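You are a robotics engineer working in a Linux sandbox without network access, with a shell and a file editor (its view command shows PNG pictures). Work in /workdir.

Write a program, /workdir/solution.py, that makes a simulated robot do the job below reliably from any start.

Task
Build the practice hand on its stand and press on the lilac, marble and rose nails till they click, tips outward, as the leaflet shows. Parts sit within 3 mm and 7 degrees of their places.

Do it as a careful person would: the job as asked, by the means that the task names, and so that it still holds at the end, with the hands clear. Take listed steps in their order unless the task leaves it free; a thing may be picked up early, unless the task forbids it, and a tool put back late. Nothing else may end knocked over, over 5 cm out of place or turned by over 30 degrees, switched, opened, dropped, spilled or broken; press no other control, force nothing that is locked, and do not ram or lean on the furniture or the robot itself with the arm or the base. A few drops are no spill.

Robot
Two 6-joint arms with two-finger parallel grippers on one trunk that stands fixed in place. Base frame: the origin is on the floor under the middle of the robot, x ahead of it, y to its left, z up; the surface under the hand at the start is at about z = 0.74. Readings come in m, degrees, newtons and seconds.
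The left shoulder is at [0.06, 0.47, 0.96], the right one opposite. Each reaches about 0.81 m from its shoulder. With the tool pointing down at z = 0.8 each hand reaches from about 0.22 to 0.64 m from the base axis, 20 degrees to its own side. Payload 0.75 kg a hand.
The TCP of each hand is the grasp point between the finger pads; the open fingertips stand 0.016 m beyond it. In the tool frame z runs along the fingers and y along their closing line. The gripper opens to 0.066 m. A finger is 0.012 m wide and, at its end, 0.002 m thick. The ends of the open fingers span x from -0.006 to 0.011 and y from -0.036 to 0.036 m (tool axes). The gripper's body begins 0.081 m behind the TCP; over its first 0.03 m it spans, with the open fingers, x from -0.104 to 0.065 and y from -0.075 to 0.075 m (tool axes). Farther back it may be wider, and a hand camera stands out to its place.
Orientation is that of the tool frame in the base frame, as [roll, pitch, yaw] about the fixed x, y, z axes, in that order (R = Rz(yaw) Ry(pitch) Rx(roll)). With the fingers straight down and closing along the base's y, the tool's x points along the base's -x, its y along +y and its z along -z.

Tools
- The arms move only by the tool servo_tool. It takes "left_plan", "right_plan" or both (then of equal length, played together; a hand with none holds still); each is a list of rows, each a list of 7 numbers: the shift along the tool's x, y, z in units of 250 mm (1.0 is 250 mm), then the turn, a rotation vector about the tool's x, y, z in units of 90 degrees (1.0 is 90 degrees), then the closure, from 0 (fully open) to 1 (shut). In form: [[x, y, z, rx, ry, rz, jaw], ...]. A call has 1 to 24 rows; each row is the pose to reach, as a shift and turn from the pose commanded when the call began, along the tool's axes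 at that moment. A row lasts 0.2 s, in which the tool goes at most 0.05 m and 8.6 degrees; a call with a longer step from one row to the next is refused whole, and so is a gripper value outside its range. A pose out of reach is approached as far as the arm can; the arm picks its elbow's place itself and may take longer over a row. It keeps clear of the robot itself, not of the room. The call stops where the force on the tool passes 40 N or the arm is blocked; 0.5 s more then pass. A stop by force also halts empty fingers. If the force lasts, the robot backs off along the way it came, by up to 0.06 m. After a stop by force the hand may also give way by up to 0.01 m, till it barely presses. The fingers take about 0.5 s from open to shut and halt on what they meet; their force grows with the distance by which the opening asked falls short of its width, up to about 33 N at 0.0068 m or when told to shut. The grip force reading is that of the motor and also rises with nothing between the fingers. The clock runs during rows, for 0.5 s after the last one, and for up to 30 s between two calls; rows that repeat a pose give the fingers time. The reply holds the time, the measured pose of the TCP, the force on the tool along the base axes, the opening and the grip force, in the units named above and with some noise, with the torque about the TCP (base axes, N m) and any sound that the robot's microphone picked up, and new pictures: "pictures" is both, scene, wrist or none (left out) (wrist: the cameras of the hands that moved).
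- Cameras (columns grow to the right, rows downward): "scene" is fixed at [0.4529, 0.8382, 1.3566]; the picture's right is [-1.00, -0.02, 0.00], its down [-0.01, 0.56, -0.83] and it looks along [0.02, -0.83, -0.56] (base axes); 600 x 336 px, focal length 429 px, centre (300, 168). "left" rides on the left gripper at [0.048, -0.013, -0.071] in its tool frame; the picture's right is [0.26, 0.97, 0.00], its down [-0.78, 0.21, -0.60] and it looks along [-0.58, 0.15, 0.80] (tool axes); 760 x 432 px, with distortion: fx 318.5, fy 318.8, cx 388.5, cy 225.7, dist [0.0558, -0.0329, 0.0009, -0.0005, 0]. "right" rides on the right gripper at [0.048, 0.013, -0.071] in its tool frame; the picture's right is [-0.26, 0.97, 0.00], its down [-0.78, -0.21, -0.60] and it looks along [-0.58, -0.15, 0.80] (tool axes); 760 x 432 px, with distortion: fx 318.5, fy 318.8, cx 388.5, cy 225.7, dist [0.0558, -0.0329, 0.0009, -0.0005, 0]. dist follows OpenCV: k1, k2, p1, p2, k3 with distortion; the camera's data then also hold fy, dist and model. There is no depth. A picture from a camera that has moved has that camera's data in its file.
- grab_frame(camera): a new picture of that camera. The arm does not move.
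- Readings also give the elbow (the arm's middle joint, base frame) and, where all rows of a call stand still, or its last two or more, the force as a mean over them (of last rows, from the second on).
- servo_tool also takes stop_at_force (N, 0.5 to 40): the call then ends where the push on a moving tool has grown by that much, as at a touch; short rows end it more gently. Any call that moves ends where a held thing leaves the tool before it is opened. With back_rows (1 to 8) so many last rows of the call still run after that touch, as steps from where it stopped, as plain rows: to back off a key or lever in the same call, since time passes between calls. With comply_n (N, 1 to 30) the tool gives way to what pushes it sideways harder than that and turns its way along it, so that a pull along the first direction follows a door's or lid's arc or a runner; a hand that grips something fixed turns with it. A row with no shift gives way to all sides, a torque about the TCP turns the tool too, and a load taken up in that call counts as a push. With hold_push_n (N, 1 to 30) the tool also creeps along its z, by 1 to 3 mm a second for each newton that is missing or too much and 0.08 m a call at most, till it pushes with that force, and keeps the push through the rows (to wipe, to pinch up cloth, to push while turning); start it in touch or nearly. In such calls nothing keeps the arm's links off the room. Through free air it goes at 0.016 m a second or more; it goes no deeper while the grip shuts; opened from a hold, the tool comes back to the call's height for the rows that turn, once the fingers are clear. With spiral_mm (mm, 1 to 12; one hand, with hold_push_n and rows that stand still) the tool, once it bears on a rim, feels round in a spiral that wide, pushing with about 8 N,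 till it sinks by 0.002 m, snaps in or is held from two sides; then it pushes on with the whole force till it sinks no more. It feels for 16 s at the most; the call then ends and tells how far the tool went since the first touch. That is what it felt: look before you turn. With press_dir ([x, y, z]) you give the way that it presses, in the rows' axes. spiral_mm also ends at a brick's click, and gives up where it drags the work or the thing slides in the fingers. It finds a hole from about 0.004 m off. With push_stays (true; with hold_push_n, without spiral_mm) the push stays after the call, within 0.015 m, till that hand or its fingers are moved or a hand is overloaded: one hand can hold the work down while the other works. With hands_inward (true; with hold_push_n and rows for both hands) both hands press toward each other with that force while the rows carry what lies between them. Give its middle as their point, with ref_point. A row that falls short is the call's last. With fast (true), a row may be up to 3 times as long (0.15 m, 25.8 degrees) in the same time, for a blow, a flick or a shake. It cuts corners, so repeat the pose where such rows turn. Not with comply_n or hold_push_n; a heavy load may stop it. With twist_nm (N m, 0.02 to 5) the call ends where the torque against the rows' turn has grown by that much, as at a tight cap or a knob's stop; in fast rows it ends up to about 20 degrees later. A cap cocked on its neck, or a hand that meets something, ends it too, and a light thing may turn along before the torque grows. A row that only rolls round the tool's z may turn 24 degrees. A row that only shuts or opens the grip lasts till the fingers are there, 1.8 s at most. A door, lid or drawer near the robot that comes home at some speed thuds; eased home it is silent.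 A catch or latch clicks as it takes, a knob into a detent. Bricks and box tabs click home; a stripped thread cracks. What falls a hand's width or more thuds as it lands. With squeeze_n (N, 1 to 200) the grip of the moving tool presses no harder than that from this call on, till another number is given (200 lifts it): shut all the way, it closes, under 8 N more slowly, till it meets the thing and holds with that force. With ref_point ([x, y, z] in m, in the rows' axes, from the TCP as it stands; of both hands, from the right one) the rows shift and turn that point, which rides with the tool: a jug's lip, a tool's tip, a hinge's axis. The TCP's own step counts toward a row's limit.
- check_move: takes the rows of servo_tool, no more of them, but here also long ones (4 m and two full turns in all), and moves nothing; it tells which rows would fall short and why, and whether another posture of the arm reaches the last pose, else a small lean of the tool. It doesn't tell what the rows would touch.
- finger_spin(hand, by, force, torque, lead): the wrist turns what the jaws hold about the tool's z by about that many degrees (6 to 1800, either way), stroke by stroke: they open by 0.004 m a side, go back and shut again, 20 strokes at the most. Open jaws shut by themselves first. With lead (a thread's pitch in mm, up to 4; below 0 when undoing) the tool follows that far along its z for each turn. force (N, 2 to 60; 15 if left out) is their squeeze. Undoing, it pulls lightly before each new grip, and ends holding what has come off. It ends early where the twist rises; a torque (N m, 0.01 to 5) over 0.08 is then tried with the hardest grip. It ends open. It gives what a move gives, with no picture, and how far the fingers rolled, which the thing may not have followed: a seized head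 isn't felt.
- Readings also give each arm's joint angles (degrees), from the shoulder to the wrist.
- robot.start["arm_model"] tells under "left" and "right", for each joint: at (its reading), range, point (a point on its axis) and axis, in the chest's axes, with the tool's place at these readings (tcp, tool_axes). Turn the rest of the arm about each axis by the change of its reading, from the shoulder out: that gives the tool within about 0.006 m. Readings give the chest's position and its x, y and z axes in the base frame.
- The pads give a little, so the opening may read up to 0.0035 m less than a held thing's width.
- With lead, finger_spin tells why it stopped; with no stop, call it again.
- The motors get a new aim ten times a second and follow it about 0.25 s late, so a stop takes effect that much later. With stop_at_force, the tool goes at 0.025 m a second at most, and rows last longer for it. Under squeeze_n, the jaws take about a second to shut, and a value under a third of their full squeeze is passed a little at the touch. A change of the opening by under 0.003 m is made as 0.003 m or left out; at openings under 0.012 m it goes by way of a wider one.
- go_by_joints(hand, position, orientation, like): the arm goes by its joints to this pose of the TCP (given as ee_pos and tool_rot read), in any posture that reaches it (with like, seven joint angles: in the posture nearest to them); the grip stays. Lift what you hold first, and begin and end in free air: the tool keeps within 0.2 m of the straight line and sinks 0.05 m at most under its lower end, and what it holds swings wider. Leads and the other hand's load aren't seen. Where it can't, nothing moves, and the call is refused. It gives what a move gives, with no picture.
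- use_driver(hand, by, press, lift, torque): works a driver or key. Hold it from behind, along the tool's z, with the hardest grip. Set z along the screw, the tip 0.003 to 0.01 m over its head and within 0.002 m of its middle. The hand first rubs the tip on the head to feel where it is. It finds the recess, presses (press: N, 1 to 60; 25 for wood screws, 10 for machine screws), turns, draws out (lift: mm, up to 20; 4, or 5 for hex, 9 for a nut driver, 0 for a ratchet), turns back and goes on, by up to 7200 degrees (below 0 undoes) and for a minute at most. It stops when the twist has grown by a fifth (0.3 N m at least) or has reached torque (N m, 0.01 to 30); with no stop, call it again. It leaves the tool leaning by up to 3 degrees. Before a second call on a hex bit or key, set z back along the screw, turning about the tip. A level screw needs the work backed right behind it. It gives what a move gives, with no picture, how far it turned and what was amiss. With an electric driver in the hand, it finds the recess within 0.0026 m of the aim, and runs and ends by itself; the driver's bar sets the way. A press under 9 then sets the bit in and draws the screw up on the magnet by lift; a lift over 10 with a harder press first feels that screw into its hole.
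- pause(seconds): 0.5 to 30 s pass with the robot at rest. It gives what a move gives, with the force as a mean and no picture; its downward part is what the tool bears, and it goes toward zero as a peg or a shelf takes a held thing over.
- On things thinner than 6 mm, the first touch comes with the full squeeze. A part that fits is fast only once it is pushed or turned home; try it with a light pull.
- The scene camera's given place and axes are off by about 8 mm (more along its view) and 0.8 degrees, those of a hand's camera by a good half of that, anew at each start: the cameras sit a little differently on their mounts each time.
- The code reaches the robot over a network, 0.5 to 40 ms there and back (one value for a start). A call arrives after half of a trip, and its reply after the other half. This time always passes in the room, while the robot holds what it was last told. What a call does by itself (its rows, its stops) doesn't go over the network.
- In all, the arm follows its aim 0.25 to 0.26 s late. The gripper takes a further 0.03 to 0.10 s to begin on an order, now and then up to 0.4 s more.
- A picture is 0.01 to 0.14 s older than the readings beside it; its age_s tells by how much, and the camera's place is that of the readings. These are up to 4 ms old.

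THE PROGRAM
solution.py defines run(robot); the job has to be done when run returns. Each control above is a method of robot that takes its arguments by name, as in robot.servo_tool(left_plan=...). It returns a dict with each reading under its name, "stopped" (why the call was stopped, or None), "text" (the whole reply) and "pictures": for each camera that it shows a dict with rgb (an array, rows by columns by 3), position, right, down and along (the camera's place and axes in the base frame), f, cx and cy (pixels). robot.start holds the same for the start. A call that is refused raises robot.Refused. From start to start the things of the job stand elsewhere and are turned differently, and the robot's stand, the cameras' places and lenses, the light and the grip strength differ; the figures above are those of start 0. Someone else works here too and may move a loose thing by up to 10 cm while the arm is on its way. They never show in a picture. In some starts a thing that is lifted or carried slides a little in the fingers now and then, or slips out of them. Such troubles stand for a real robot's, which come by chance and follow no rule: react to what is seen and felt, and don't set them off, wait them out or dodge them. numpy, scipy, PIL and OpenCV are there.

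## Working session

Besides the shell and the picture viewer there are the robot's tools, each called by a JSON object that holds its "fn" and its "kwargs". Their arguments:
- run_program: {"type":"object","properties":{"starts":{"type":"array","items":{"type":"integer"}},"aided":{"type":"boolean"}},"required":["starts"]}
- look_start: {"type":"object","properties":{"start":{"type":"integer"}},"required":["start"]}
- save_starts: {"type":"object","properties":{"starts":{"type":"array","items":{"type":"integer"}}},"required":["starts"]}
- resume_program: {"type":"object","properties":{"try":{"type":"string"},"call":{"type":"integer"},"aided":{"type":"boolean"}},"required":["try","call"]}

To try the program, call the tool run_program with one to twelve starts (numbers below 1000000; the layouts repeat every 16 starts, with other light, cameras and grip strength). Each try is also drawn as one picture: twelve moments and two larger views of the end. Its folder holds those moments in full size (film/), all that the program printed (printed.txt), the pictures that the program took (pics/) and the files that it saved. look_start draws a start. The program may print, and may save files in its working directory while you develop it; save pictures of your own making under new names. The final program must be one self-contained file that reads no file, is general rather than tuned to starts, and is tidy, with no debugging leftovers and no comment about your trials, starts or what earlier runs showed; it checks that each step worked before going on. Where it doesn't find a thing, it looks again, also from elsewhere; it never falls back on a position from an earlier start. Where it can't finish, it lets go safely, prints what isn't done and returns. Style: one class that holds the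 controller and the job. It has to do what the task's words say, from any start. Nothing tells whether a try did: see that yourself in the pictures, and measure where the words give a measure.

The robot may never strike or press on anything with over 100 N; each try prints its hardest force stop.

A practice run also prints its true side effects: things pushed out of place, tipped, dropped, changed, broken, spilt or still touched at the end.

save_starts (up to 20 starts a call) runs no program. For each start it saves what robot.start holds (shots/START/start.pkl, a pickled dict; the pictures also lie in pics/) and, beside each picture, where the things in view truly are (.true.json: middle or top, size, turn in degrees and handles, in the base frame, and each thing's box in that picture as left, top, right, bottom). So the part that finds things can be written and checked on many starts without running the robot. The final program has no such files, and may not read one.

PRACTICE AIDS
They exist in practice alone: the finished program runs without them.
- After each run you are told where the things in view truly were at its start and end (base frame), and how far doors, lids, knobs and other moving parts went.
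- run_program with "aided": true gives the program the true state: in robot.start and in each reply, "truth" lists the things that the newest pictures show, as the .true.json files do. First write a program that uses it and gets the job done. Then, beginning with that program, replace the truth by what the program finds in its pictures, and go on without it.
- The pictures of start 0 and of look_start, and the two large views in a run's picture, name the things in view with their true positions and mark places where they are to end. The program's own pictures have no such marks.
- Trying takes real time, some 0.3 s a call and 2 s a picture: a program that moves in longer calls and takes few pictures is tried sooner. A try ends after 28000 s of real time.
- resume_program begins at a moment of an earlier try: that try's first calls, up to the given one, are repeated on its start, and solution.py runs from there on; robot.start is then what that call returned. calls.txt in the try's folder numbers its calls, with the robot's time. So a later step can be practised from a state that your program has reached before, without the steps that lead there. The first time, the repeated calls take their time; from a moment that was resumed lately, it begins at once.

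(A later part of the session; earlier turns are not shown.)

```bash
cd /workdir && cat src/f_plan.py
```

```text
    # ------------------------------------------------------------ planning

    def other(self, arm):
        return self.left if arm is self.right else self.right

    def room(self, points, obstacles):
        """Least distance (mm) of points from the obstacles."""
        least = 0.1
        for body, T in obstacles:
            near = points[norm(points - apply(T, body.centre), axis=1) < body.radius + 0.02]
            if len(near):
                least = min(least, distance_to(body, apply(inv(T), near)))
        return least / MM

    def obstacles(self, but=None):
        """Body and pose of all known things, but for one and what is on it."""
        ignored = [but, *self.family(but)] if but else []
        return [(board, np.eye(4)) for board in self.boards] + \
            [(thing.kind.body, self.where(thing)) for thing in self.known() if not any(thing is one for one in ignored)]

    def stretch(self, arm, wrists):
        """How awkward places of the wrist are to reach."""
        reach = norm(wrists - arm.points[1], axis=-1)
        return np.where((reach > REACH) | (reach < 0.2), np.inf, (np.maximum(reach - 0.54, 0) / 0.02) ** 2)

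    def strain(self, arm, tool, width, obstacles, own=(), depth=0):
        """How awkward a tool pose is, with jaws so wide and a command so deep; infinite if out of reach or blocked."""
        stretch = self.stretch(arm, apply(tool, WRIST))
        if np.isinf(stretch):
            return np.inf
        housing, jaws = apply(tool, HOUSING), apply(tool, jaw_points(width))
        housing_room = min(self.room(housing, [*obstacles, *own]), (housing[:, 2].min() - TABLE) / MM - 4)
        jaw_room = self.room(jaws, [(body, T) for body, T in obstacles if BOARD not in body.tones or body.centre[2] > jaws[:, 2].min()])
        q = self.joints_for(arm, tool) if housing_room > 2 and jaw_room > -1.5 else None
        platform_room = -1 if q is None else (apply(above(self.chain(arm, q)[0], -depth), HOUSING)[:, ::2] - PLATFORM).max(1).min() / MM
        if platform_room < 0:
            return np.inf
        into_leaflet = housing[:, 0] - max(0.55 if self.leaflet is None else self.leaflet[0], tool[0, 3] + 0.02) - 0.4 * (housing[:, 2] - TABLE)
        margins = np.minimum(q - arm.limits[:, 0], arm.limits[:, 1] - q) / DEG
        lacks = np.r_[(20 - housing_room) / 6, 2 - jaw_room, (16 - platform_room) / 6, into_leaflet.max() / 0.01,
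                      (20 - margins) / 10, (30 - q[4] / DEG) / 10]
        return stretch + np.sum(np.maximum(lacks, 0) ** 2)

    def strains(self, thing, grips, T):
        """The strain for each arm and grip on a thing at a pose."""
        obstacles, body, width = self.obstacles(thing), thing.kind.body, min(thing.kind.width + 6, 66)
        return np.array([[self.strain(arm, T @ grip.T, width, obstacles, [(body, T)]) for grip in grips] for arm in self.arms])

    def cheapest(self, costs, grips):
        k, g = np.unravel_index(costs.argmin(), costs.shape)
        return Bag(cost=costs[k, g], arm=self.arms[k], grip=grips[g], hold=grips[g].T, put=None, then=None)

    def seat_of(self, step):
        """Where a part belongs, also before what it goes on is there."""
        return (self.where(step.on.thing) if step.on.done else self.seat_of(step.on)) @ step.seat

    def fitting_costs(self, step, thing):
        """For each arm and grip, how awkward it is to fit the part with it."""
        seat, grips = self.seat_of(step), thing.kind.grips
        costs = np.array([np.inf if grip.askew else grip.cost + grip.crowding for grip in grips]) + self.strains(thing, grips, seat)
        wrists = np.array([apply(seat @ shift(*step.fit.way[0]) @ grip.T, WRIST) for grip in grips])
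        return np.where([np.isinf(self.stretch(arm, wrists)) for arm in self.arms], np.inf, costs)

    def taking_costs(self, thing, grips, side=np.eye(4)):
        """For each arm and grip, how awkward it is to take a thing with it; grips that have failed cost more."""
        failures = [[self.shunned[arm.name, id(grip)] for grip in grips] for arm in self.arms]
        return self.strains(thing, grips, self.where(thing) @ side) + 3 * np.array(failures)

    def plan(self, step, thing):
        """The arm and grip to take a part with; put is where the tool sets it down if that grip cannot fit it."""
        T, grips, give = self.where(thing), thing.kind.grips, self.fitting_costs(step, thing)
        if thing.kind.group == 'finger' and T[2, 2] < 0.6:
            return self.plan_turnover(thing, give)
        take = self.taking_costs(thing, grips)
        best = self.cheapest(take + give, grips)
        if self.engaged(step, thing):
            best.hold = shift(z=2 * (thing.kind.group == 'nail')) @ best.hold
        elif best.cost > RELAY_COST + 3:
            best = min(best, self.plan_relay(thing, grips, take + [grip.cost for grip in grips], give), key=COST)
        return best

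    def plan_turnover(self, thing, give):
        """For a finger that has rolled over: one hand takes it by its root and offers it to the other in the air."""
        T, grips = self.where(thing), thing.kind.grips
        roll = 90 * round(np.arctan2(-T[2, 0], T[2, 2]) / (90 * DEG))
        side = spin('y', -roll)
        take = self.taking_costs(thing, ROOT_GRIPS, side) + [grip.cost for grip in ROOT_GRIPS]
        give = np.minimum(give, 2 * RELAY_COST) + [np.inf if grip.askew or apply(grip.T, TIP[:3, 3])[1] > -0.03 else grip.cost for grip in grips]
        best = Bag(cost=np.inf)
        for (k, arm), x, y, yaw in product(enumerate(self.arms), (0.32, 0.39), (-0.05, 0.05), (60, 90, 120, 240, 270, 300)):
            air, taker = pose((x, y, 0.89)) @ spin('z', yaw) @ spin('y', roll / 2), self.other(arm)
            for first in np.argsort(take[k])[:4]:
                hold = side @ ROOT_GRIPS[first].T
                if take[k, first] >= best.cost or (air @ hold)[1, 2] * arm.side > 0:
                    continue
                offer = take[k, first] + self.strain(arm, air @ hold, 20, [])
                for second in np.argsort(give[1 - k])[:6]:
                    cost = offer + give[1 - k, second]
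                    if cost < best.cost:
                        cost += sum(self.strain(taker, air @ shift(z=mm) @ grips[second].T, width, [(OTHER_HAND, air @ hold)])
                                    for mm, width in ((0, 26), (38, 66)))
                    if cost < best.cost:
                        best = Bag(cost=cost, arm=arm, grip=ROOT_GRIPS[first], hold=hold, put=None, air=air,
                                   then=Bag(arm=taker, grip=grips[second], hold=grips[second].T))
        return best

    def free_places(self, thing):
        """Poses at which a part would lie on a flat, empty spot."""
        grid, body = 0.004, thing.kind.body
        xs, ys = np.arange(self.table_edge + 0.012, self.leaflet[0], grid), np.arange(-0.3, 0.4, grid)
        floor = np.stack(np.broadcast_arrays(xs[:, None], ys, TABLE), -1)
        eye = np.array([0.4, 0, 20.0])
        others = [(own, inv(pose(eye)) @ T) for own, T in self.obstacles(thing)]
        heights = np.maximum((1 - first_met(others, floor.reshape(-1, 3) - eye)[0]) * (eye[2] - TABLE), 0).reshape(floor.shape[:2])
        for post in self.posts:
            heights[norm(floor - post, axis=2) < 0.025] = 1
        heights = np.pad(heights, 1, constant_values=1)
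        low, high = body.points.min(0) - 0.012, body.points.max(0) + 0.012
        footprint = box(np.linspace(low[0], high[0], 12), np.linspace(low[1], high[1], 16), (0,))
        places = []
        for x, y, yaw in product(xs[::4], ys[::6], range(0, 360, 30)):
            T = pose((x, y, TABLE)) @ spin('z', yaw) @ pose(-body.centre * (1, 1, 0))
            cells = np.clip(np.round((apply(T, footprint)[:, :2] - (xs[0], ys[0])) / grid).astype(int) + 1, 0, np.array(heights.shape) - 1)
            under = heights[cells[:, 0], cells[:, 1]]
            if under.max() < 0.012 and np.ptp(under) < 0.0015:
                places.append(above(T, (under.max() - body.points[:, 2].min()) / MM))
        return np.array(places).reshape(-1, 4, 4)

    def plan_relay(self, thing, grips, take, give):
        """Finds a place to set a part down, from which it can be taken with a grip that fits it."""
        places, obstacles, width = self.free_places(thing), self.obstacles(thing), min(thing.kind.width + 10, 66)
        legs = []
        for costs, tools in (take, [grip.T for grip in grips]), (give, [grip.T for grip in thing.kind.grips]):
            wrists = np.einsum('pij,gj->pgi', places[:, :3, :3], [apply(T, WRIST) for T in tools]) + places[:, None, :3, 3]
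            rough = np.stack([self.stretch(arm, wrists) for arm in self.arms], 1) + costs
            legs.append((rough.reshape(len(places), costs.size), costs, tools))
        best = Bag(cost=np.inf)
        detour = 3 * norm(places[:, :3, 3] - self.where(thing)[:3, 3], axis=1)
        bounds = RELAY_COST + detour + sum(rough.min(1) for rough, _, _ in legs)
        for p in np.argsort(bounds)[:300]:
            if bounds[p] >= best.cost - 1:
                break
            choices = []
            for rough, costs, tools in legs:
                options = [np.unravel_index(i, costs.shape) for i in np.argsort(rough[p])[:4]]
                choices.append(min((costs[k, g] + self.strain(self.arms[k], places[p] @ tools[g], width, obstacles), k, g) for k, g in options))
            cost, k, g = choices[0]
            cost += choices[1][0] + detour[p] + RELAY_COST
            if cost < best.cost:
                best = Bag(cost=cost, arm=self.arms[k], grip=grips[g], hold=grips[g].T, put=places[p] @ grips[g].T, then=None)
        return best

    def plan_hold(self, arm, finger, busy):
        """A pose in which shut jaws hold the palm down near a finger, clear of the other hand at its poses."""
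        palm = self.steps['palm'].thing
        T, obstacles = self.where(palm), self.obstacles(palm) + self.family_shapes(palm) + [(OTHER_HAND, tool) for tool in busy]
        costs = [hold.cost + norm((hold.T @ TIP - finger.T)[:2, 3]) / 0.015 for hold in PALM_HOLDS]
        bounds = costs + self.stretch(arm, np.array([apply(T @ hold.T, WRIST) for hold in PALM_HOLDS]))
        best = Bag(cost=np.inf)
        for k in np.argsort(bounds):
            if bounds[k] >= best.cost:
                break
            tool = T @ PALM_HOLDS[k].T
            cost = costs[k] + max(self.strain(arm, above(tool, mm), 0, obstacles, [(PALM.body, T)], PRESS_DEPTH) for mm in (0, 30))
            if cost < best.cost:
                best = Bag(cost=cost, T=PALM_HOLDS[k].T)
        return best

    def plan_press(self, nail):
        """The arm and the turn of its tool to press a nail with, and where the other hand holds the palm."""
        T, options = self.where(nail), []
        for arm, press in product(self.arms, NAIL_PRESSES):
            tool = self.pressing_pose(nail, T @ press.T)
            change = norm(to_twist(inv(self.tool(arm)) @ tool) / spread(200, 30))
            cost = press.cost + press.crowding + min(change, 2) + 3 * self.shunned[arm.name, id(press)]
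            options.append(Bag(cost=cost + self.strain(arm, tool, 0, self.obstacles(nail.parent), depth=PRESS_DEPTH), arm=arm, press=press, tool=tool))
        best = Bag(cost=np.inf)
        for option in sorted(options, key=COST)[:8]:
            if option.cost + 4 < best.cost:
                option.hold = self.plan_hold(self.other(option.arm), nail.parent, [above(option.tool, mm) for mm in (0, 20)])
                option.cost += option.hold.cost
                best = min(best, option, key=COST)
        return best

    def pressing_pose(self, nail, turn):
        """The pose, turned like this, in which shut jaws touch a nail's top."""
        return pose(apply(self.where(nail), NAIL_TOP) - turn[:3, :3] @ lowest_corner(turn), turn[:3, :3])

    def family_shapes(self, thing):
        return [(member.kind.body, self.where(member)) for member in self.family(thing)]

    def best_stand_shift(self):
        """How far to pull the stand so that both arms reach the work on it."""
        T, obstacles = self.where(self.stand), self.obstacles(self.stand)
        jobs = [(self.seat_of(step), [grip for grip in step.kind.grips if not grip.askew], self.arms) for step in self.work()]
        jobs += [(self.seat_of(self.steps['palm']), PALM_HOLDS, [arm]) for arm in self.arms]
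        jobs = [(np.array([apply(seat @ grip.T, WRIST) for grip in grips]), [grip.cost for grip in grips], arms) for seat, grips, arms in jobs]
        plate = apply(T, box(np.linspace(-90, 90, 19), np.linspace(-100, 100, 21), (3,)) * MM)

        def cost(move):
            effort = sum(min(30, *((self.stretch(arm, wrists + move) + costs).min() for arm in arms)) for wrists, costs, arms in jobs)
            overlap = max(0, -min(self.room(plate + move * share, obstacles) for share in (0.3, 0.6, 1)))
            strip = ((plate + move)[:, 0].min() - self.table_edge) / MM
            return effort + 3 * overlap + max(0, -strip) + np.clip(80 - strip, 0, 40) / 2 + (3 + norm(move) / 0.012) * move.any()

        return min((np.array([x, y, 0]) * MM for x in range(0, -181, -15) for y in (0, 10, -10, 20, -20, 35, -35)), key=cost)

    def vantage(self, arm, target, distance, yaw):
        """A pose from which the camera looks down at the target, at about this heading, or None."""
        best = np.inf, None
        for turn, pitch in product((0, 25, -25, 50, -50), (-20, -5, 10, 25)):
            T = self.aim_camera(arm, spin('z', yaw + turn) @ spin('y', -pitch) @ DOWN, target, distance)
            cost = (turn / 40) ** 2 + ((pitch + 15) / 25) ** 2
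            if cost < best[0]:
                best = min(best, (cost + self.strain(arm, T, 66, []), T), key=lambda option: option[0])
        return best[1]

    def aim_camera(self, arm, turn, target, distance):
        """The pose with this turn from which the camera shows the target clear of the jaws."""
        sight = np.array([-0.42, 0.1 * arm.side, 0.9])
        return pose(target - turn[:3, :3] @ (sight / norm(sight) * distance + arm.mount[:3, 3]), turn[:3, :3])
```

```bash
cd /workdir && cat src/g_handle.py
```

```text
    # ------------------------------------------------------------ handling

    def travel(self, arm, goal):
        """Takes the hand and its load to a pose, no higher over the things on the way than is safe."""
        start, ends = self.tool(arm), (arm.q, self.joints_for(arm, goal))
        if ends[1] is None:
            raise Setback('out of reach')
        points = np.vstack([HOUSING, jaw_points(arm.width)[::3]])
        if arm.load:
            points = np.vstack([points, apply(arm.load.T, arm.load.kind.body.points)])
        obstacles = self.obstacles(arm.load)
        way = [start] + [self.true_chain(arm, q)[0] for q in self.straight(arm, *ends, 12)]
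        lowest = np.array([apply(T, points)[:, 2].min() for T in way])
        for height in TABLE + np.arange(30, 130, 10) * MM:
            raised = [above(T, max(height - low, 0) / MM) for T, low in zip(way, lowest)]
            if all(self.room(apply(T, points), obstacles) > 12 for T in raised):
                break
        path = [arm.q]
        for T in [*raised[:-1:3], raised[-1], goal]:
            q = self.joints_for(arm, T, path[-1])
            if q is not None and np.abs(q - path[-1]).max() > 0.05 * DEG:
                path += self.straight(arm, path[-1], q, 30)
        self.drive(arm, path[1:] + [ends[1]])

    def rise(self, arm, mm):
        """Lifts the hand straight up, or draws it back if it cannot reach that."""
        T = self.tool(arm)
        for goal in above(T, mm), above(T, mm / 2) @ shift(z=-mm / 2), T @ shift(z=-mm):
            if self.joints_for(arm, goal, arm.q) is not None:
                return self.move(arm, goal, 8)

    def park(self, arm):
        goal = pose((0.31, 0.36 * arm.side, 0.95)) @ DOWN
        if norm(self.tool(arm)[:3, 3] - goal[:3, 3]) > 0.05:
            self.travel(arm, goal)

    def inspect(self, target, distance, yaw=0, arm=None):
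        """Looks down at a place, with the given arm or the nearer one."""
        nearer = self.left if target[1] > 0 else self.right
        for arm in [arm] if arm else (nearer, self.other(nearer)):
            goal = self.vantage(arm, np.array([*target[:2], TABLE + 0.01]), distance, -arm.side * yaw)
            if goal is not None:
                self.park(self.other(arm))
                if not arm.load:
                    self.set_jaws(arm, 66)
                self.travel(arm, goal)
                return self.look(arm)

    def opening(self, tool, thing):
        """The widest that the jaws should open around a thing without touching its neighbours."""
        widths = np.minimum(thing.kind.width + np.array([14, 11, 8, 6]), 66)
        return next((width for width in widths if self.room(apply(tool, jaw_points(width)), self.obstacles(thing)) > 1.5), widths[-1])

    def confirm(self, thing, expected):
        """Makes sure that the last look showed a thing about where it was expected."""
        if thing.T is not None and not thing.seen and thing.shown > 0.25:
            self.lose(thing)
        if thing.T is None or np.any(np.abs(to_twist(inv(expected) @ self.where(thing))) > spread(9, 12)):
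            raise Setback(f'the {thing.kind.name} is not where it was')
        if thing.parent is None and thing is not self.stand:
            self.rest(thing)

    def reach_for(self, thing, plan, aloft):
        """Brings the open jaws around a thing, looking at it twice on the way."""
        arm, expected = plan.arm, self.where(thing)
        up = expected[:3, 2] if aloft else np.array([0, 0, 1])

        def over(mm):
            return pose(up * mm * MM) @ self.where(thing) @ plan.hold

        self.set_jaws(arm, 66)
        hover = self.aim_camera(arm, over(0), self.middle(thing), 0.155 + thing.kind.body.radius / 3)
        self.travel(arm, hover if self.joints_for(arm, hover) is not None else over(50))
        self.loosen(thing, spread((2, 2, 0.5), (1, 1, 3)))
        view = self.look(arm)
        if thing.T is not None and thing.parent is None and thing is not self.stand:
            self.reconsider(view, thing)
        self.confirm(thing, expected)
        height = next((mm for mm in (22, 30, 38) if self.room(apply(over(mm), jaw_points(66)), self.obstacles()) > 6), 46)
        self.move(arm, over(38 if aloft else height), 10)
        self.look(arm)
        self.confirm(thing, expected)
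        self.set_jaws(arm, 45 if plan.grip.askew else self.opening(over(0), thing))
        self.settle(arm, over(height - 6), within=(1, 1, 1.5 if aloft else 3))
        if thing.kind.group == 'nail' and self.middle(thing)[2] < TABLE + 0.015:
            # the pads have to rest on the surface to get low enough on a nail that lies flat
            self.move(arm, over(5), 5)
            self.settle(arm, over(4), TIP[:3, 3], (0.8, 0.8, 0.8), tries=6)
            self.bear_down(arm, over(0), 6)
        else:
            self.move(arm, over(2), 5)
            self.settle(arm, over(0), TIP[:3, 3], (0.8, 0.8, 0.7), tries=6)

    def grasp(self, thing, plan):
        """Takes hold of a thing on the table or in the other hand."""
        arm, aloft = plan.arm, self.other(plan.arm).load is thing
        if not aloft:
            self.park(self.other(arm))
        self.shunned[arm.name, id(plan.grip)] += 1
        self.reach_for(thing, plan, aloft)
        self.set_jaws(arm, 0)
        if not (arm.width > 8 and (plan.grip.askew or thing is self.stand or abs(arm.width + 1 - thing.kind.width) < 3 + thing.kind.width / 15)):
            self.set_jaws(arm, arm.width + 25)
            raise Setback(f'the jaws did not close on the {thing.kind.name} as they should')
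        self.shunned[arm.name, id(plan.grip)] -= 1
        self.hand_over(thing, arm)
        arm.load, pads = thing, inv(thing.T) @ TIP
        self.loosen(thing, spread((0.7, 2, 0.7), (4, 1.5, 4)), pads)
        if not plan.grip.askew:
            # the pads centre a part and square it up
            A, noise = np.zeros((3, len(self.doubt))), np.diag([0.6 * MM, 1.5 * DEG, 1.5 * DEG]) ** 2
            A[:, thing.slots] = adjoint(inv(pads))[1::2]
            self.correct(A, inv(noise), solve(noise, to_twist(inv(plan.hold @ TIP) @ pads)[1::2]), 0)

    def pass_over(self, thing, plan):
        """Offers the held part to the other hand; puts it back if that does not take it."""
        giver, taker, origin = plan.arm, plan.then.arm, self.tool(plan.arm)
        try:
            self.rise(giver, 30)
            self.travel(giver, plan.air @ plan.hold)
            self.look(giver)
            self.grasp(thing, plan.then)
        except Setback:
            self.draw_back(taker)
            if giver.load:
                self.put_down(giver, origin)
            raise
        giver.load = None
        self.set_jaws(giver, giver.width + 14)
        self.draw_back(giver)

    def draw_back(self, arm):
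        self.move(arm, self.tool(arm) @ shift(z=-45), 8)
        self.park(arm)

    def reconsider(self, view, thing):
        """Tries whether a close picture shows a thing turned otherwise, or another kind of finger."""
        kinds = kinds_like(thing.kind) if thing.kind.group == 'finger' else [thing.kind]
        own, *rivals = [self.try_pose(view, thing, kind, thing.T @ variant, kind.doubt / 2)
                        for kind in sorted(kinds, key=lambda kind: kind is not thing.kind) for variant in (np.eye(4), *kind.variants)]
        best = max(rivals, key=SCORE)
        if best.score > max(own.score + 0.04, 0.5):
            self.lose(thing)
            self.adopt(view, best)

    def let_go(self, arm, parent=None, rise=35):
        thing = arm.load
        self.relax(arm)
        width = 66 if thing is self.stand else max(self.opening(self.tool(arm), thing), arm.width + 7)
        arm.load = None
        self.hand_over(thing, parent)
        self.set_jaws(arm, width)
        self.rise(arm, rise)
        self.set_jaws(arm, 66)

    def put_down(self, arm, tool):
        """Sets the held part down with the tool at this pose and finds out how it lies."""
        thing = arm.load
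        self.travel(arm, above(tool, 12))
        self.settle(arm, above(tool, 8), within=(3, 3, 1.5), tries=3)
        low = max(0.5, (apply(tool @ thing.T, thing.kind.body.points)[:, 2].min() - apply(tool, jaw_points(arm.width))[:, 2].min()) / MM + PAD_BEYOND_TIP)
        self.move(arm, above(tool, low + 0.5), 4)
        self.settle(arm, above(tool, low), TIP[:3, 3], (3, 3, 1), tries=3)
        self.let_go(arm)
        self.lose(thing)
        self.inspect(thing.last, 0.19, 30, arm)

    def set_aside(self, arm, step=None):
        """Puts a part down that cannot be fitted as it is held."""
        thing = arm.load
        take = np.array([[0 if one is arm else np.inf] for one in self.arms])
        give = np.minimum(self.fitting_costs(step, thing), 50) if step else np.zeros((2, len(thing.kind.grips)))
        plan = self.plan_relay(thing, [Bag(T=inv(thing.T))], take, give)
        if np.isinf(plan.cost):
            low = apply(self.where(thing), thing.kind.body.points)
            drop = next(mm for mm in range(400) if self.room(low - (0, 0, mm * MM), self.obstacles(thing)) < 3 or low[:, 2].min() - mm * MM < TABLE)
            plan.put = above(self.tool(arm), -drop)
        self.put_down(arm, plan.put)
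```

```bash
cd /workdir && cat src/h_job.py src/z_run.py; cat dv.py
```

```text
    # ------------------------------------------------------------ the job

    def work(self):
        return list(self.steps.values())[1:]

    def survey(self):
        """Looks over the table from several sides with each hand, which also calibrates the arms."""
        views = []
        for arm in self.arms:
            self.calibrate_camera(self.view_of(arm, self.robot.start['pictures'][arm.name]))
        self.park(self.left)
        for arm in (self.right, self.left):
            for x, y, distance, yaw, pitch in SURVEY:
                self.set_jaws(arm, 66 if yaw else 20)
                turn = spin('z', yaw * arm.side) @ spin('y', -pitch) @ DOWN
                self.travel(arm, self.aim_camera(arm, turn, (x, y * arm.side, TABLE), distance))
                views.append(self.snap(arm))
                self.calibrate_camera(views[-1])
                self.observe(views[-1])
                self.discover(views[-1])
            self.park(arm)
        for thing in self.known():
            if thing is not self.stand:
                self.rest(thing)
        self.map_table(views)
        self.posts = [self.middle(thing) for thing in self.known() if thing.kind.group == 'nail']

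    def find(self, kind):
        """The loose things of a kind; if none is known, looks where one was last and then all over the table."""
        def found():
            return [thing for thing in self.known() if thing.kind is kind and not any(step.thing is thing and step.done for step in self.work())]

        lasts = [thing.last for thing in self.things if thing.kind is kind and thing.T is None and thing.last is not None]
        places = list(product((0.33, 0.46, 0.58), (0.04, -0.12, -0.26, -0.4, 0.2, 0.36)))
        if lasts:
            places.sort(key=lambda place: norm(place - lasts[0][:2]))
        views = [(last, distance, yaw) for last in lasts for distance, yaw in ((0.26, 0), (0.22, 80), (0.22, -60))]
        for target, distance, yaw in views + [(place, 0.26, yaw) for yaw in (10, 80) for place in places]:
            if found():
                break
            self.inspect(target, distance, yaw)
        if not found():
            raise LookupError(f'no {kind.name} is to be seen')
        return found()

    def place_stand(self):
        """Pulls the stand nearer by its key if the work on it would be hard to reach."""
        self.find(STAND)
        move = self.best_stand_shift()
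        if move.any():
            T = self.where(self.stand)
            costs = sum(self.strains(self.stand, STAND.grips, at) for at in (T, pose(move) @ T)) + [grip.cost for grip in STAND.grips]
            plan = self.cheapest(costs, STAND.grips)
            if np.isfinite(plan.cost):
                self.grasp(self.stand, plan)
                self.move(plan.arm, pose(move * (1 + 0.005 / norm(move))) @ self.tool(plan.arm), 5)
                self.let_go(plan.arm)
                self.declare(self.stand, pose([*self.stand.T[:2, 3], TABLE]) @ spin('z', heading(self.stand.T)), FLAT / 2)
                self.review(plan.arm)

    def misfit(self, step, thing):
        """A part's shift (mm) and turn (degrees) from its seat."""
        return to_twist(inv(self.seat_of(step)) @ self.where(thing)) / spread(1, 1)

    def engaged(self, step, thing):
        """Whether a finger has its peg in its socket, or a nail lies on its finger."""
        off = self.misfit(step, thing)
        if step.kind.group == 'nail':
            return norm(off[:2]) < 8 and off[2] < 3
        return step.kind.group == 'finger' and -step.fit.depth + 2 < off[1] < 5 and norm(off[[0, 2]]) < 5 and norm(off[3:]) < 15

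    def fetch(self, step):
        """Takes the part for a step in a grip that can fit it, by way of a free spot if need be."""
        for _ in range(4):
            things = self.find(step.kind)
            things = [thing for thing in things if self.engaged(step, thing)] or things
            thing, plan = min(((thing, self.plan(step, thing)) for thing in things), key=lambda option: option[1].cost)
            if np.isinf(plan.cost):
                self.lose(thing)
                raise Setback(f'the {thing.kind.name} cannot be gripped as it lies')
            self.grasp(thing, plan)
            if plan.then:
                self.pass_over(thing, plan)
                return plan.then.arm
            if plan.put is None:
                return plan.arm
            self.put_down(plan.arm, plan.put)
        raise Setback(f'the {step.kind.name} does not come to lie as it should')

    def station(self, step, arm, offset):
        """The tool pose that has the held part this far (mm) from its seat."""
        return self.seat_of(step) @ shift(*offset) @ inv(arm.load.T)

    def align(self, step, arm, offset, across, along, tries):
        """Brings the engaging point of the held part to a station, to so many millimetres across and along its way."""
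        return self.settle(arm, self.station(step, arm, offset), apply(arm.load.T, np.array(step.fit.point) * MM),
                           np.where(step.fit.out, along, across), self.seat_of(step)[:3, :3], tries)

    def watch(self, arm, play=0.0):
        """Looks at the held part and the stand, which may have slid by so many millimetres."""
        self.loosen(self.stand, spread((play, play, 0), (0, 0, play / 2)))
        self.look(arm)
        if not any(thing.seen for thing in (self.stand, *self.family(self.stand))):
            raise Setback('the stand is not where it was')
        if arm.load.seen is False:
            raise Setback(f'the {arm.load.kind.name} is not in the jaws as it was')

    def present(self, step, arm):
        """Carries the held part to the last station before its seat."""
        self.rise(arm, 15)
        self.look(arm)
        if np.isinf(self.strain(arm, self.station(step, arm, step.fit.way[1]), arm.width, self.obstacles(arm.load))):
            self.set_aside(arm, step)
            raise Setback(f'the {step.kind.name} cannot be fitted as it lies in the jaws')
        for finger in self.family(self.stand):
            if finger.kind.group == 'finger':
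                self.loosen(finger, spread((0.1, 0.5, 0.1), (0.1, 0.3, 1.5)), shift(y=8))
        seen = False
        for go, offset, play in zip((self.travel, self.move), step.fit.way, (1, 0)):
            go(arm, self.station(step, arm, offset))
            self.watch(arm, play)
            seen = seen or step.on.thing.seen
        if step.kind.group == 'nail' and not seen:
            raise Setback(f'the {step.on.name} is not where it was')

    def nudge(self, step):
        """Where to try next (mm across the way) after a part has not gone in."""
        a, b = ((0, 0), (0, 0), (0, 1), (0, -1), (1, 0), (-1, 0))[step.failures % 6]
        return 1.3 * np.array([a, b * abs(step.fit.out[2]), b * abs(step.fit.out[1])])

    def slide_in(self, step, arm):
        """Slides the held cradle bar, palm or finger into its seat."""
        out, depth, nudge = step.fit.out, step.fit.depth, self.nudge(step)
        if not self.engaged(step, arm.load):
            self.present(step, arm)
            nudge[2] += self.align(step, arm, out * (depth + 2) + nudge, 0.5, 1, 10) * (1 - out[2])
            self.move(arm, self.station(step, arm, out * (depth - 3.5) + nudge), 3)
            self.align(step, arm, out * (depth - 3.5) + nudge, 0.7, 3, 3)
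            self.move(arm, self.station(step, arm, out * (depth - 8)), 3)
            self.watch(arm, 2.5)
            off = self.misfit(step, arm.load)
            if (off[:3] + np.cross(off[3:] * DEG, step.fit.point)) @ out > depth - 3.5:
                self.move(arm, self.station(step, arm, step.fit.way[1]))
                raise Setback(f'the {step.name} did not go in')
        for _ in range(3):
            self.move(arm, self.station(step, arm, -out), 3)
            if step.kind is CRADLE:
                self.bear_down(arm, self.station(step, arm, (0, 0, 0)), 10)
                self.relax(arm)
            self.watch(arm, 1.5)
            off = self.misfit(step, arm.load)
            if (off[:3] + np.cross(off[3:] * DEG, step.fit.point)) @ out < 1:
                break
        self.let_go(arm, step.on.thing)
        self.loosen(step.thing, spread(1, 2))

    def lay_on(self, step, arm):
        """Lays the held nail on its finger."""
        nail = arm.load
        if self.engaged(step, nail):
            self.rise(arm, 6)
            self.watch(arm, 0.7)
        else:
            self.present(step, arm)
        self.align(step, arm, self.nudge(step) + (0, 0, NAIL_PROUD + 0.5), 0.5, 1, 12)
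        self.let_go(arm, step.on.thing, 15)
        flat = shift(*nail.T[:2, 3] / MM, step.seat[2, 3] / MM + NAIL_PROUD) @ spin('z', heading(nail.T))
        self.declare(nail, flat, spread((1, 1, 0.3), (1, 1, 3)), nail.parent)

    def hold_palm(self, arm, palm, hold):
        """Holds the palm down, as a push on a fingertip would lever it off its key."""
        self.set_jaws(arm, 66)
        self.travel(arm, above(self.where(palm) @ hold, 30))
        self.look(arm)
        self.set_jaws(arm, 0)
        goal = self.where(palm) @ hold
        self.move(arm, above(goal, 3), 5)
        self.settle(arm, above(goal, 1), TIP[:3, 3], (2, 2, 1.5), tries=4)
        self.bear_down(arm, goal, 26)

    def press_on(self, step):
        """Presses on the laid nail with shut jaws till it clicks."""
        nail, plan = step.thing, self.plan_press(step.thing)
        if np.isinf(plan.cost):
            raise Setback(f'the {step.name} cannot be pressed as the stand is placed')
        arm, helper = plan.arm, self.other(plan.arm)
        self.shunned[arm.name, id(plan.press)] += 1
        if norm(to_twist(inv(self.tool(arm)) @ plan.tool) / spread(30, 8)) > 1:
            self.park(helper)
            self.travel(arm, above(plan.tool, 18))
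            self.look(arm)
        self.hold_palm(helper, nail.parent.parent, plan.hold.T)
        self.set_jaws(arm, 0)
        self.move(arm, above(self.pressing_pose(nail, plan.tool), 6))
        self.loosen(self.stand, spread((0.7, 0.7, 0), (0, 0, 0.3)))
        self.look(arm)
        goal = self.pressing_pose(nail, plan.tool)
        self.settle(arm, above(goal, 1), lowest_corner(goal), (0.7, 0.9, 1), self.where(nail)[:3, :3])
        self.bear_down(arm, goal, 33, lambda: self.clicks)
        if self.clicks:
            step.done, nail.T = True, nail.T @ shift(z=-NAIL_PROUD)
        for hand in arm, helper:
            self.rise(hand, 25)
            self.set_jaws(hand, 66)
        self.park(helper)
        if not self.clicks:
            raise Setback(f'the {step.name} did not click')

    def sits(self, step):
        """Whether a part was seen in its seat, as far as the last look showed it."""
        off = self.misfit(step, step.thing)
        return step.thing.seen is not False and norm(off[:3]) < 2.5 and norm(off[3:]) < 5

    def install(self, step):
        """Fits a part and makes sure that it sits; a nail that already lies in its place is only pressed on."""
        self.clicks = 0
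        if not (step.thing and step.thing.parent is step.on.thing and step.thing.seen and self.sits(step)):
            self.undo(step)
            arm = next((arm for arm in self.arms if arm.load), None) or self.fetch(step)
            step.thing = arm.load
            if step.kind.group == 'nail':
                self.lay_on(step, arm)
            else:
                self.slide_in(step, arm)
            self.loosen(self.stand, spread((1, 1, 0), (0, 0, 0.5)))
            self.look(arm)
            if not self.sits(step):
                self.review(arm)
                if not self.sits(step):
                    raise Setback(f'the {step.name} does not sit in its place')
        if step.kind.group == 'nail':
            self.press_on(step)
        step.done = True
        self.trust_seat(step)

    def trust_seat(self, step):
        """Takes in that a part in its seat has little play."""
        A, noise = np.zeros((6, len(self.doubt))), np.diag(step.fit.play ** 2)
        A[:, step.thing.slots] = np.eye(6)
        self.correct(A, inv(noise), solve(noise, to_twist(inv(step.thing.T) @ step.seat)), 0)

    def undo(self, step):
        """Takes a part as loose again."""
        thing, step.thing, step.done = step.thing, None, False
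        if thing and thing.parent is step.on.thing:
            self.hand_over(thing, None)
            if thing.seen is False and not self.family(thing):
                self.lose(thing)

    def review(self, arm=None, yaw=45):
        """Looks at the stand and all that is on it from farther away."""
        if self.stand.T is not None:
            self.loosen(self.stand, FLAT / 3)
            for thing in self.family(self.stand):
                self.loosen(thing, spread(0.7, 1))
            self.inspect(apply(self.where(self.stand), (0, -0.03, 0)), 0.24, yaw, arm)
            if not any(thing.seen for thing in (self.stand, *self.family(self.stand))):
                self.lose(self.stand)
        self.find(STAND)

    def recover(self, step):
        """Gets both hands clear after a setback; keeps a part in the jaws only for a second try."""
        if step.on and step.kind.group == 'nail' and self.clicks:
            step.done = True
        for arm in sorted(self.arms, key=lambda arm: apply(self.tool(arm), TIP[:3, 3])[0]):
            self.relax(arm)
            if arm.load is self.stand:
                self.let_go(arm)
            elif arm.load and self.engaged(step, arm.load):
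                self.let_go(arm)
            elif apply(self.tool(arm), TIP[:3, 3])[2] < TABLE + 0.075:
                self.rise(arm, 30)
        for arm in self.arms:
            if arm.load and (arm.load.seen is False or step.failures % 3 == 0):
                self.park(self.other(arm))
                self.set_aside(arm, step)
        self.review()

    def attempt(self, step, action):
        """Tries something till it works, up to a limit."""
        troubled = False
        self.shunned.clear()
        for _ in range(10):
            try:
                if troubled:
                    self.recover(step)
                if troubled and step.done and step.on:
                    return
                return action()
            except Setback as trouble:
                print(f'{step.name}: {trouble}')
                step.failures += 1
                troubled = True
        raise LookupError(f'the {step.name} could not be put in place')

    def check(self):
        """Looks the hand over with each camera; a finger that has left its seat has to be fitted again."""
        fingers = [step for step in self.work() if step.done and step.kind.group == 'finger']
        for step in fingers:
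            self.loosen(step.thing, spread((0.3, 2.5, 0.3), 0.5))
        for arm in self.arms:
            self.review(arm, 20)
        for step in fingers:
            if not self.sits(step):
                self.undo(step)

    def build(self):
        for _ in range(3):
            for step in self.work():
                if not step.done:
                    self.attempt(step, lambda: self.install(step))
            self.attempt(self.steps['stand'], self.check)
            if all(step.done for step in self.work()):
                break

    def withdraw(self, arm):
        """Lays down what a hand still holds and takes it clear of the work."""
        for _ in range(3):
            try:
                self.relax(arm)
                if arm.load:
                    self.set_aside(arm)
                return self.park(arm)
            except Setback as trouble:
                print(trouble)

    def run(self):
        try:
            self.survey()
            self.attempt(self.steps['stand'], self.place_stand)
            self.build()
        except LookupError as trouble:
            print(trouble)
        for arm in self.arms:
            self.withdraw(arm)
        missing = [step.name for step in self.work() if not step.done]
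        print('Not done: ' + ', '.join(missing) if missing else 'The hand is built and all five nails have clicked.')
def run(robot):
    HandBuilder(robot).run()
"""Dev helpers on top of job.py"""
import os;os.environ.setdefault('OPENBLAS_NUM_THREADS','1')
import sys,pickle,time,glob,json,re
sys.path.insert(0,'/workdir')
from job import *
import job
np.set_printoptions(precision=1,suppress=True,linewidth=170)
MD=np.array([1000]*3+[57.3]*3)
NAMES={'stand':'hand stand','cradle bar':'purple cradle bar','palm':'practice palm','long finger':'long practice finger','medium finger':'medium practice finger','short finger':'short practice finger','thumb':'practice thumb'}
def truth_of(s):
    T={}
    for f in glob.glob(f'/workdir/shots/{s%16}/pics/*.true.json'):
        for t in json.load(open(f))['things']: T[t['name']+str(t['centre'])]=t
    return list(T.values())
def compare(b,truth):
    o=[]
    for t in b.things:
        if t.T is None: o.append(t.kind.name+' LOST');continue
        T=b.where(t);c=apply(T,t.kind.body.centre);c_=[x for x in truth if x['name']==NAMES.get(t.kind.name,t.kind.name)]
        if not c_: continue
        x=min(c_,key=lambda x:norm(c-x['centre']));d=(c-x['centre'])*1e3;per=180 if t.kind.group=='board' else 360
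        o.append('%s %.0f,%.0f,%.0f|%.0f|t%.0f/%d'%(t.kind.name[:6],*d,(heading(T)-x['yaw']+per/2)%per-per/2,np.degrees(np.arccos(T[2,2])),x['tilt']))
    return '  '.join(o)
def overlay(b,view,sc=1,crop=None,gap=2.5,tag=''):
    cam=b.trace_camera(view.arm)[0];scene=b.scene(cam,b.known())
    im=np.clip(view.rgb,0,255).astype(np.uint8);x0,y0,x1,y1=crop or (0,0,760,432)
    im=cv2.warpAffine(im,np.array([[1/sc,0,x0+.5/sc-.5],[0,1/sc,y0+.5/sc-.5]]),(int((x1-x0)*sc),int((y1-y0)*sc)),flags=cv2.INTER_CUBIC|cv2.WARP_INVERSE_MAP)
    jaws=b.jaws_in(cam,JAWS,[view.arm])
    for k,(body,T) in enumerate(scene[4:]+jaws):
        n=len(scene)-4;r=outline(view,body,T,scene if k<n else jaws,gap/min(sc,1.5)*1.3)
        col=(0,255,255) if k>=n else (0,255,0) if getattr(b.known()[k],'seen',None) is not False else (255,0,0)
        for q in np.round((r.pixels-[x0,y0]+.5)*sc-.5).astype(int):
            if 0<=q[0]<im.shape[1] and 0<=q[1]<im.shape[0]: im[q[1]:q[1]+1+(sc>2),q[0]:q[0]+1+(sc>2)]=col
    im=np.ascontiguousarray(im[::-1,::-1]);cv2.putText(im,tag,(3,12),0,.45,(255,255,0),1,cv2.LINE_AA);return im
def grid(ims,n,fn='/workdir/v/a.png'):
    ims=list(ims)
    while len(ims)%n: ims.append(np.zeros_like(ims[0]))
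    cv2.imwrite(fn,np.vstack([np.hstack(ims[i:i+n]) for i in range(0,len(ims),n)])[...,::-1])
def hits(b): return ' '.join('%s:%.2f/%.1f'%(t.kind.name[:4],t.hit,t.shown) for t in b.known() if getattr(t,'seen',None) is not None)
class Tap:
    """Counts calls, keeps pictures."""
    def __init__(s,robot,n=0): s.r=robot;s.start=robot.start;s.Refused=robot.Refused;s.n=n;s.say=print
    def __getattr__(s,name):
        f=getattr(s.r,name)
        def g(**k):
            s.n+=1;r=f(**k);extra=[l for l in r['text'].split('\n') if not re.match(r'(t:|(left|right)_[a-z_ ]+:|(left|right) joints allow|chest|truth|picture|stops so far: \d+, the hardest at \d+ N$|taken)',l)]
            if extra: getattr(s,'say')('   >>',' | '.join(extra)[:200])
            return r
        return g
import io,traceback
SHARED=list({id(k):k for k in KINDS}.values())+list(FITS.values())
class Pk(pickle.Pickler):
    def persistent_id(s,o): return next((i for i,k in enumerate(SHARED) if k is o),None) if isinstance(o,Bag) else None
class Un(pickle.Unpickler):
    def persistent_load(s,i): return SHARED[i] if i<len(SHARED) else None
def dump(b):
    f=io.BytesIO();Pk(f).dump({k:v for k,v in b.__dict__.items() if k not in('robot','reply') and not callable(v)});return f.getvalue()
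def undump(s,robot=None):
    b=HandBuilder.__new__(HandBuilder);b.__dict__.update(Un(io.BytesIO(s)).load());b.robot=robot;b.__dict__.setdefault('shunned',Counter())
    for name,kind,on,seat in STEPS: b.steps[name].seat=seat
    return b
def save(b,name,quiet=False):
    pickle.dump((b.robot.n,dump(b)),open(name+'.ck','wb'))
    if not quiet: print('checkpoint',name,b.robot.n)
def load(robot,path):
    n,s=pickle.load(open(glob.glob('/workdir/runs/'+path.replace('/','*/')+'.ck')[0],'rb'));b=undump(s,Tap(robot,n));b.reply=robot.start;return watch(b)
def watch(b):
    """Saves the state before each picture, for replay, and logs the main moves."""
    snap=b.snap
    def snap2(arm):
        v=snap(arm);v.n=b.robot.n;p=dict(b.reply['pictures'][arm.name]);p['rgb']=cv2.imencode('.png',p['rgb'])[1];pickle.dump((dump(b),arm.name,p,b.reply.get('truth')),open('s%04d.pkl'%v.n,'wb'));return v
    b.snap=snap2;log=open('log.txt','w');t0=time.time()
    def say(*a): print('%4d %4.0fs'%(b.robot.n,time.time()-t0),*a,file=log,flush=True)
    b.say=b.robot.say=say
    send=b.send;calls=open('forces.pkl','wb')
    def send2(arm,aims,**k):
        a0,q0=arm.aim,arm.q
        try: return send(arm,aims,**k)
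        finally:
            r=b.reply;pickle.dump(dict(n=b.robot.n,arm=arm.name,a0=a0,q0=q0,aims=aims,q=arm.q,f=r[arm.name+'_ft_force'],t=r[arm.name+'_torque'],w=arm.width,tool=b.tool(arm),stopped=r['stopped'],who=[f.name for f in traceback.extract_stack() if f.filename.endswith('job.py')]),calls);calls.flush()
    b.send=send2
    def wrap(name,before=None,after=None):
        f=getattr(b,name)
        def g(*a,**k):
            if before: before(*a,**k)
            try: r=f(*a,**k)
            except Setback as e:
                if not hasattr(e,'told'): e.told=1;say('  !! in',name,e)
                raise
            if after: after(r,*a,**k)
            return r
        setattr(b,name,g)
    def mis():
        st=getattr(b,'now',None);t=st and next((a.load for a in b.arms if a.load),st.thing)
        return ' | off %s'%b.misfit(b.steps[st.name],t) if t and t.T is not None and b.stand.T is not None and st.on and t.kind is st.kind and norm(b.misfit(st,t)[:3])<60 else ''
    def start(st):
        if not st.failures: save(b,st.name.replace(' ','_'),True)
        b.now=st;say('== '+st.name,'failures',st.failures)
    wrap('install',start,lambda r,st:say('== DONE',st.name,b.misfit(st,st.thing)))
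    wrap('look',after=lambda r,arm:say('  look',arm.name[0],hits(b),mis()))
    wrap('grasp',lambda t,p:say('grasp',t.kind.name,p.arm.name,'cost %.0f'%getattr(p,'cost',0),'lean %.0f'%np.degrees(np.arccos(-(b.where(t)@p.hold)[2,2])),'at',b.where(t)[:3,3]*1e3,'relay' if getattr(p,'put',None) is not None else ''),lambda r,t,p:say('  width',p.arm.width,tw(p.hold@t.T)))
    wrap('put_down',lambda a,T:say('put_down',(T@TIP)[:3,3]*1e3))
    wrap('align',after=lambda r,*a:say('  aligned',mis()))
    wrap('press',after=lambda r,arm,g,p,f:say('  press',arm.name[0],(apply(b.tool(arm),p)-apply(g,p))*1e3,np.array(b.reply[arm.name+'_ft_force'])))
    for n in('recover','review','hold_palm','let_go','set_aside','present','press_on','pass_over'): wrap(n,lambda *a,n=n,**k:say(n))
    wrap('slide_in',lambda st,a:st.failures or save(b,st.name.replace(' ','_')+'_held',True));wrap('lay_on',lambda st,a:st.failures or save(b,st.name.replace(' ','_')+'_held',True))
    wrap('check',lambda:say('== check'),lambda r:[say('   ',st.name,st.done and b.misfit(st,st.thing)) for st in b.work()]);wrap('fetch');wrap('best_stand_shift',after=lambda r:say('shift',r*1e3))
    wrap('survey',after=lambda r:(save(b,'survey',True),say('edge %.3f'%b.table_edge,compare(b,truth_of(int(os.getcwd().split('start')[1]))))))
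    return b
import os
def replay(path):
    s,h,p,tr=pickle.load(open(path,'rb'));b=undump(s);arm=getattr(b,h)
    if p['rgb'].ndim<3: p['rgb']=cv2.imdecode(p['rgb'],1)
    v=develop(p,arm.tint);v.arm=arm;v.truth=tr;return b,v
def tw(T): return to_twist(T)*MD
def sd(b,A): return np.sqrt(np.diag(A@b.doubt@A.T))*MD
def get(b,kind,k=0): return [t for t in b.things if t.kind is kind][k]
def forces(run):
    f=open(glob.glob('/workdir/runs/'+run+'*')[0]+'/forces.pkl','rb');o=[]
    while True:
        try: o.append(Bag(**pickle.load(f)))
        except Exception: return o
def from_picture(robot,run,n):
    """State at a picture of an earlier run."""
    s,h,p,tr=pickle.load(open(glob.glob('/workdir/runs/%s*'%run)[0]+'/s%04d.pkl'%n,'rb'));b=undump(s,Tap(robot,n));b.reply=robot.start;return watch(b)
def told(b,*names):
    tr=b.reply.get('truth') or []
    return ' '.join('%s %s y%.0f t%.0f;'%(t['name'][:6],np.array(t['centre'])*1e3,t['yaw'],t['tilt']) for t in tr if any(n in t['name'] for n in names))
```

```bash
cd /workdir && cat an33.py lg.py; ls runs | tr '\n' ' '; du -sh runs; df -h . | tail -1
```

```text
from dv import *
# replays a run's survey with the present code
def resurvey(run,show=False):
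    d=glob.glob('/workdir/runs/'+run+'*')[0];s=int(d.split('start')[1])
    if not os.path.exists(f'/workdir/shots/{s}/start.pkl'): st=pickle.load(open(d+'/start.pkl','rb'))
    else: st=pickle.load(open(f'/workdir/shots/{s}/start.pkl','rb'))
    b=HandBuilder(Bag(start=st));views=[];ims=[]
    for arm in b.arms: b.calibrate_camera(b.view_of(arm,st['pictures'][arm.name]))
    for f in sorted(glob.glob(d+'/s0*.pkl'))[:10]:
        s_,h,p,tr=pickle.load(open(f,'rb'));old=Un(io.BytesIO(s_)).load();p['rgb']=cv2.imdecode(p['rgb'],1);t=time.time()
        for arm in b.arms:
            q=old[arm.name].q;b.forget_play(arm,np.exp(-norm(q-arm.q)/(40*DEG)));arm.q=q;arm.width=old[arm.name].width
        v=b.view_of(getattr(b,h),p);views.append(v);b.calibrate_camera(v);b.observe(v);b.discover(v)
        if show: print(f[-8:-4],'%.1fs'%(time.time()-t),hits(b));ims.append(overlay(b,v,.66,tag=f[-8:-4]))
    for t in b.known():
        if t is not b.stand: b.rest(t)
    b.map_table(views);print(run,s,'edge %.3f'%b.table_edge,[(B.centre[:2]*1e3).round() for B in b.boards],[np.sort(norm(B.points[B.points[:,2]>.743][1:]-B.points[B.points[:,2]>.743][0],axis=1))[:2]*1e3 for B in b.boards]);print(compare(b,truth_of(s)))
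    if show: grid(ims,3)
    return b
if __name__=='__main__':
    for r in sys.argv[1:]: resurvey(r,len(sys.argv)==2)
import sys,glob,re
# lg.py RUN [start] [from] [to] : brief log;  'all' shows looks in full
a=[x for x in sys.argv[1:] if x not in('all','mid')];full='all' in sys.argv;mid='mid' in sys.argv
for d in sorted(glob.glob('/workdir/runs/%s*'%a[0])):
    print('#####',d.split('/')[-1]);lo,hi=(int(a[1]),int(a[2])) if len(a)>2 else (0,99999)
    last=None
    for l in open(d+'/log.txt'):
        l=l.rstrip()
        try: n=int(l[:4])
        except: continue
        if not lo<=n<=hi: continue
        if 'out of reach, appr' in l:
            if last is not None and n-last<45: last=n;continue
            last=n;l=l[:11]+'>> '+l.split('>>')[1].split()[0]+' '+l.split('(row')[1][:80]
        if full: print(l[:260])
        elif mid:
            if '  press ' not in l: print(re.sub(r'look (.) .*?( \| off|$)',r'look \1\2',l)[:150])
        elif re.search(r'!!|>>|shift|set_aside|SLIDE|NUDGE|pass_over',l) and 'heard: snap' not in l: print(l[:130])
    if len(a)<3:
        L=open(d+'/log.txt').read().splitlines();print(L[-1][:60]);print(open(d+'/printed.txt').read().splitlines()[-1][:150])
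002_start3 003_start12 004_start3 005_start15 006_start15 007_start15 008_start15 009_start18 009_start28 010_start28 011_start28 012_start15 013_start15 014_start15 015_start15 016_start15 017_start15 018_start15 019_start15 020_start15 021_start15 022_start15 023_start15 024_start15 025_start15 026_start15 027_start15 028_start15 029_start15 030_start15 032_start15 033_start6 034_start15 035_start15 036_start15 037_start15 038_start15 039_start16 039_start22 039_start34 039_start44 040_start16 041_start48 041_start49 041_start50 041_start51 041_start52 041_start53 041_start55 041_start56 041_start57 041_start58 041_start59 041_start60 043_start59 044_start59 045_start59 046_start59 047_start59 048_start59 049_start49 049_start51 049_start53 049_start56 049_start57 049_start59 050_start59 3.6G	runs
/dev/vda        252G  5.7G   76G   7% /
```

```bash
cd /workdir && python3 an33.py 041_start52
```

```text
0003 3.6s stan:0.61/1.3 palm:0.57/1.0 shor:0.67/1.1 marb:0.84/1.0 lila:0.84/1.0
0006 2.9s stan:0.03/0.4 shor:0.75/1.1 marb:0.87/1.0 marb:0.87/1.0 lila:0.87/1.0 lila:0.86/1.0 rose:0.86/1.0
0009 1.7s stan:0.04/0.1 medi:0.75/1.0 shor:0.72/1.0
0011 2.2s stan:0.01/0.3 medi:0.66/0.5 shor:0.75/1.1 thum:0.77/1.1 marb:0.58/1.0 marb:0.80/1.0 lila:0.81/1.0 lila:0.81/1.0 rose:0.73/1.0
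0014 3.2s stan:0.00/0.1 long:0.85/1.0 medi:0.82/1.1 shor:0.84/1.1 thum:0.88/0.5 marb:0.86/1.0 marb:0.86/1.0 lila:0.87/1.0 lila:0.86/1.0 rose:0.86/1.0
0017 4.4s stan:0.40/1.2 palm:0.59/0.6 long:0.68/0.6 medi:0.74/0.7 shor:0.70/1.1 thum:0.65/1.1
0020 4.4s stan:0.19/0.7 crad:0.72/1.0 palm:0.62/0.6 long:0.87/0.3 marb:0.82/1.0
0023 2.6s stan:0.00/0.3 palm:0.60/0.7 long:0.83/0.2
0025 1.9s stan:0.01/0.8 crad:0.75/1.0 palm:0.76/0.4
0028 2.0s stan:0.16/0.5 crad:0.70/0.6 palm:0.75/1.0
041_start52 52 edge 0.320 [array([484., 265.]), array([ 483., -165.])] [array([159., 165.]), array([183., 204.])]
stand -45,-15,0|-0|t0/0  cradle -1,-10,-14|-0|t3/5  palm -3,-10,-28|1|t3/0  long f -4,-4,-15|-1|t4/0  medium -5,8,-22|-1|t5/0  medium finger LOST  short  -7,7,-19|0|t3/0  thumb -8,6,-18|-0|t4/0  marble -6,-1,-9|-1|t5/0  marble -6,7,-11|-1|t0/0  lilac  -6,4,-15|-1|t5/0  lilac  -6,8,-12|1|t0/0  rose n -6,6,-11|0|t0/0
```

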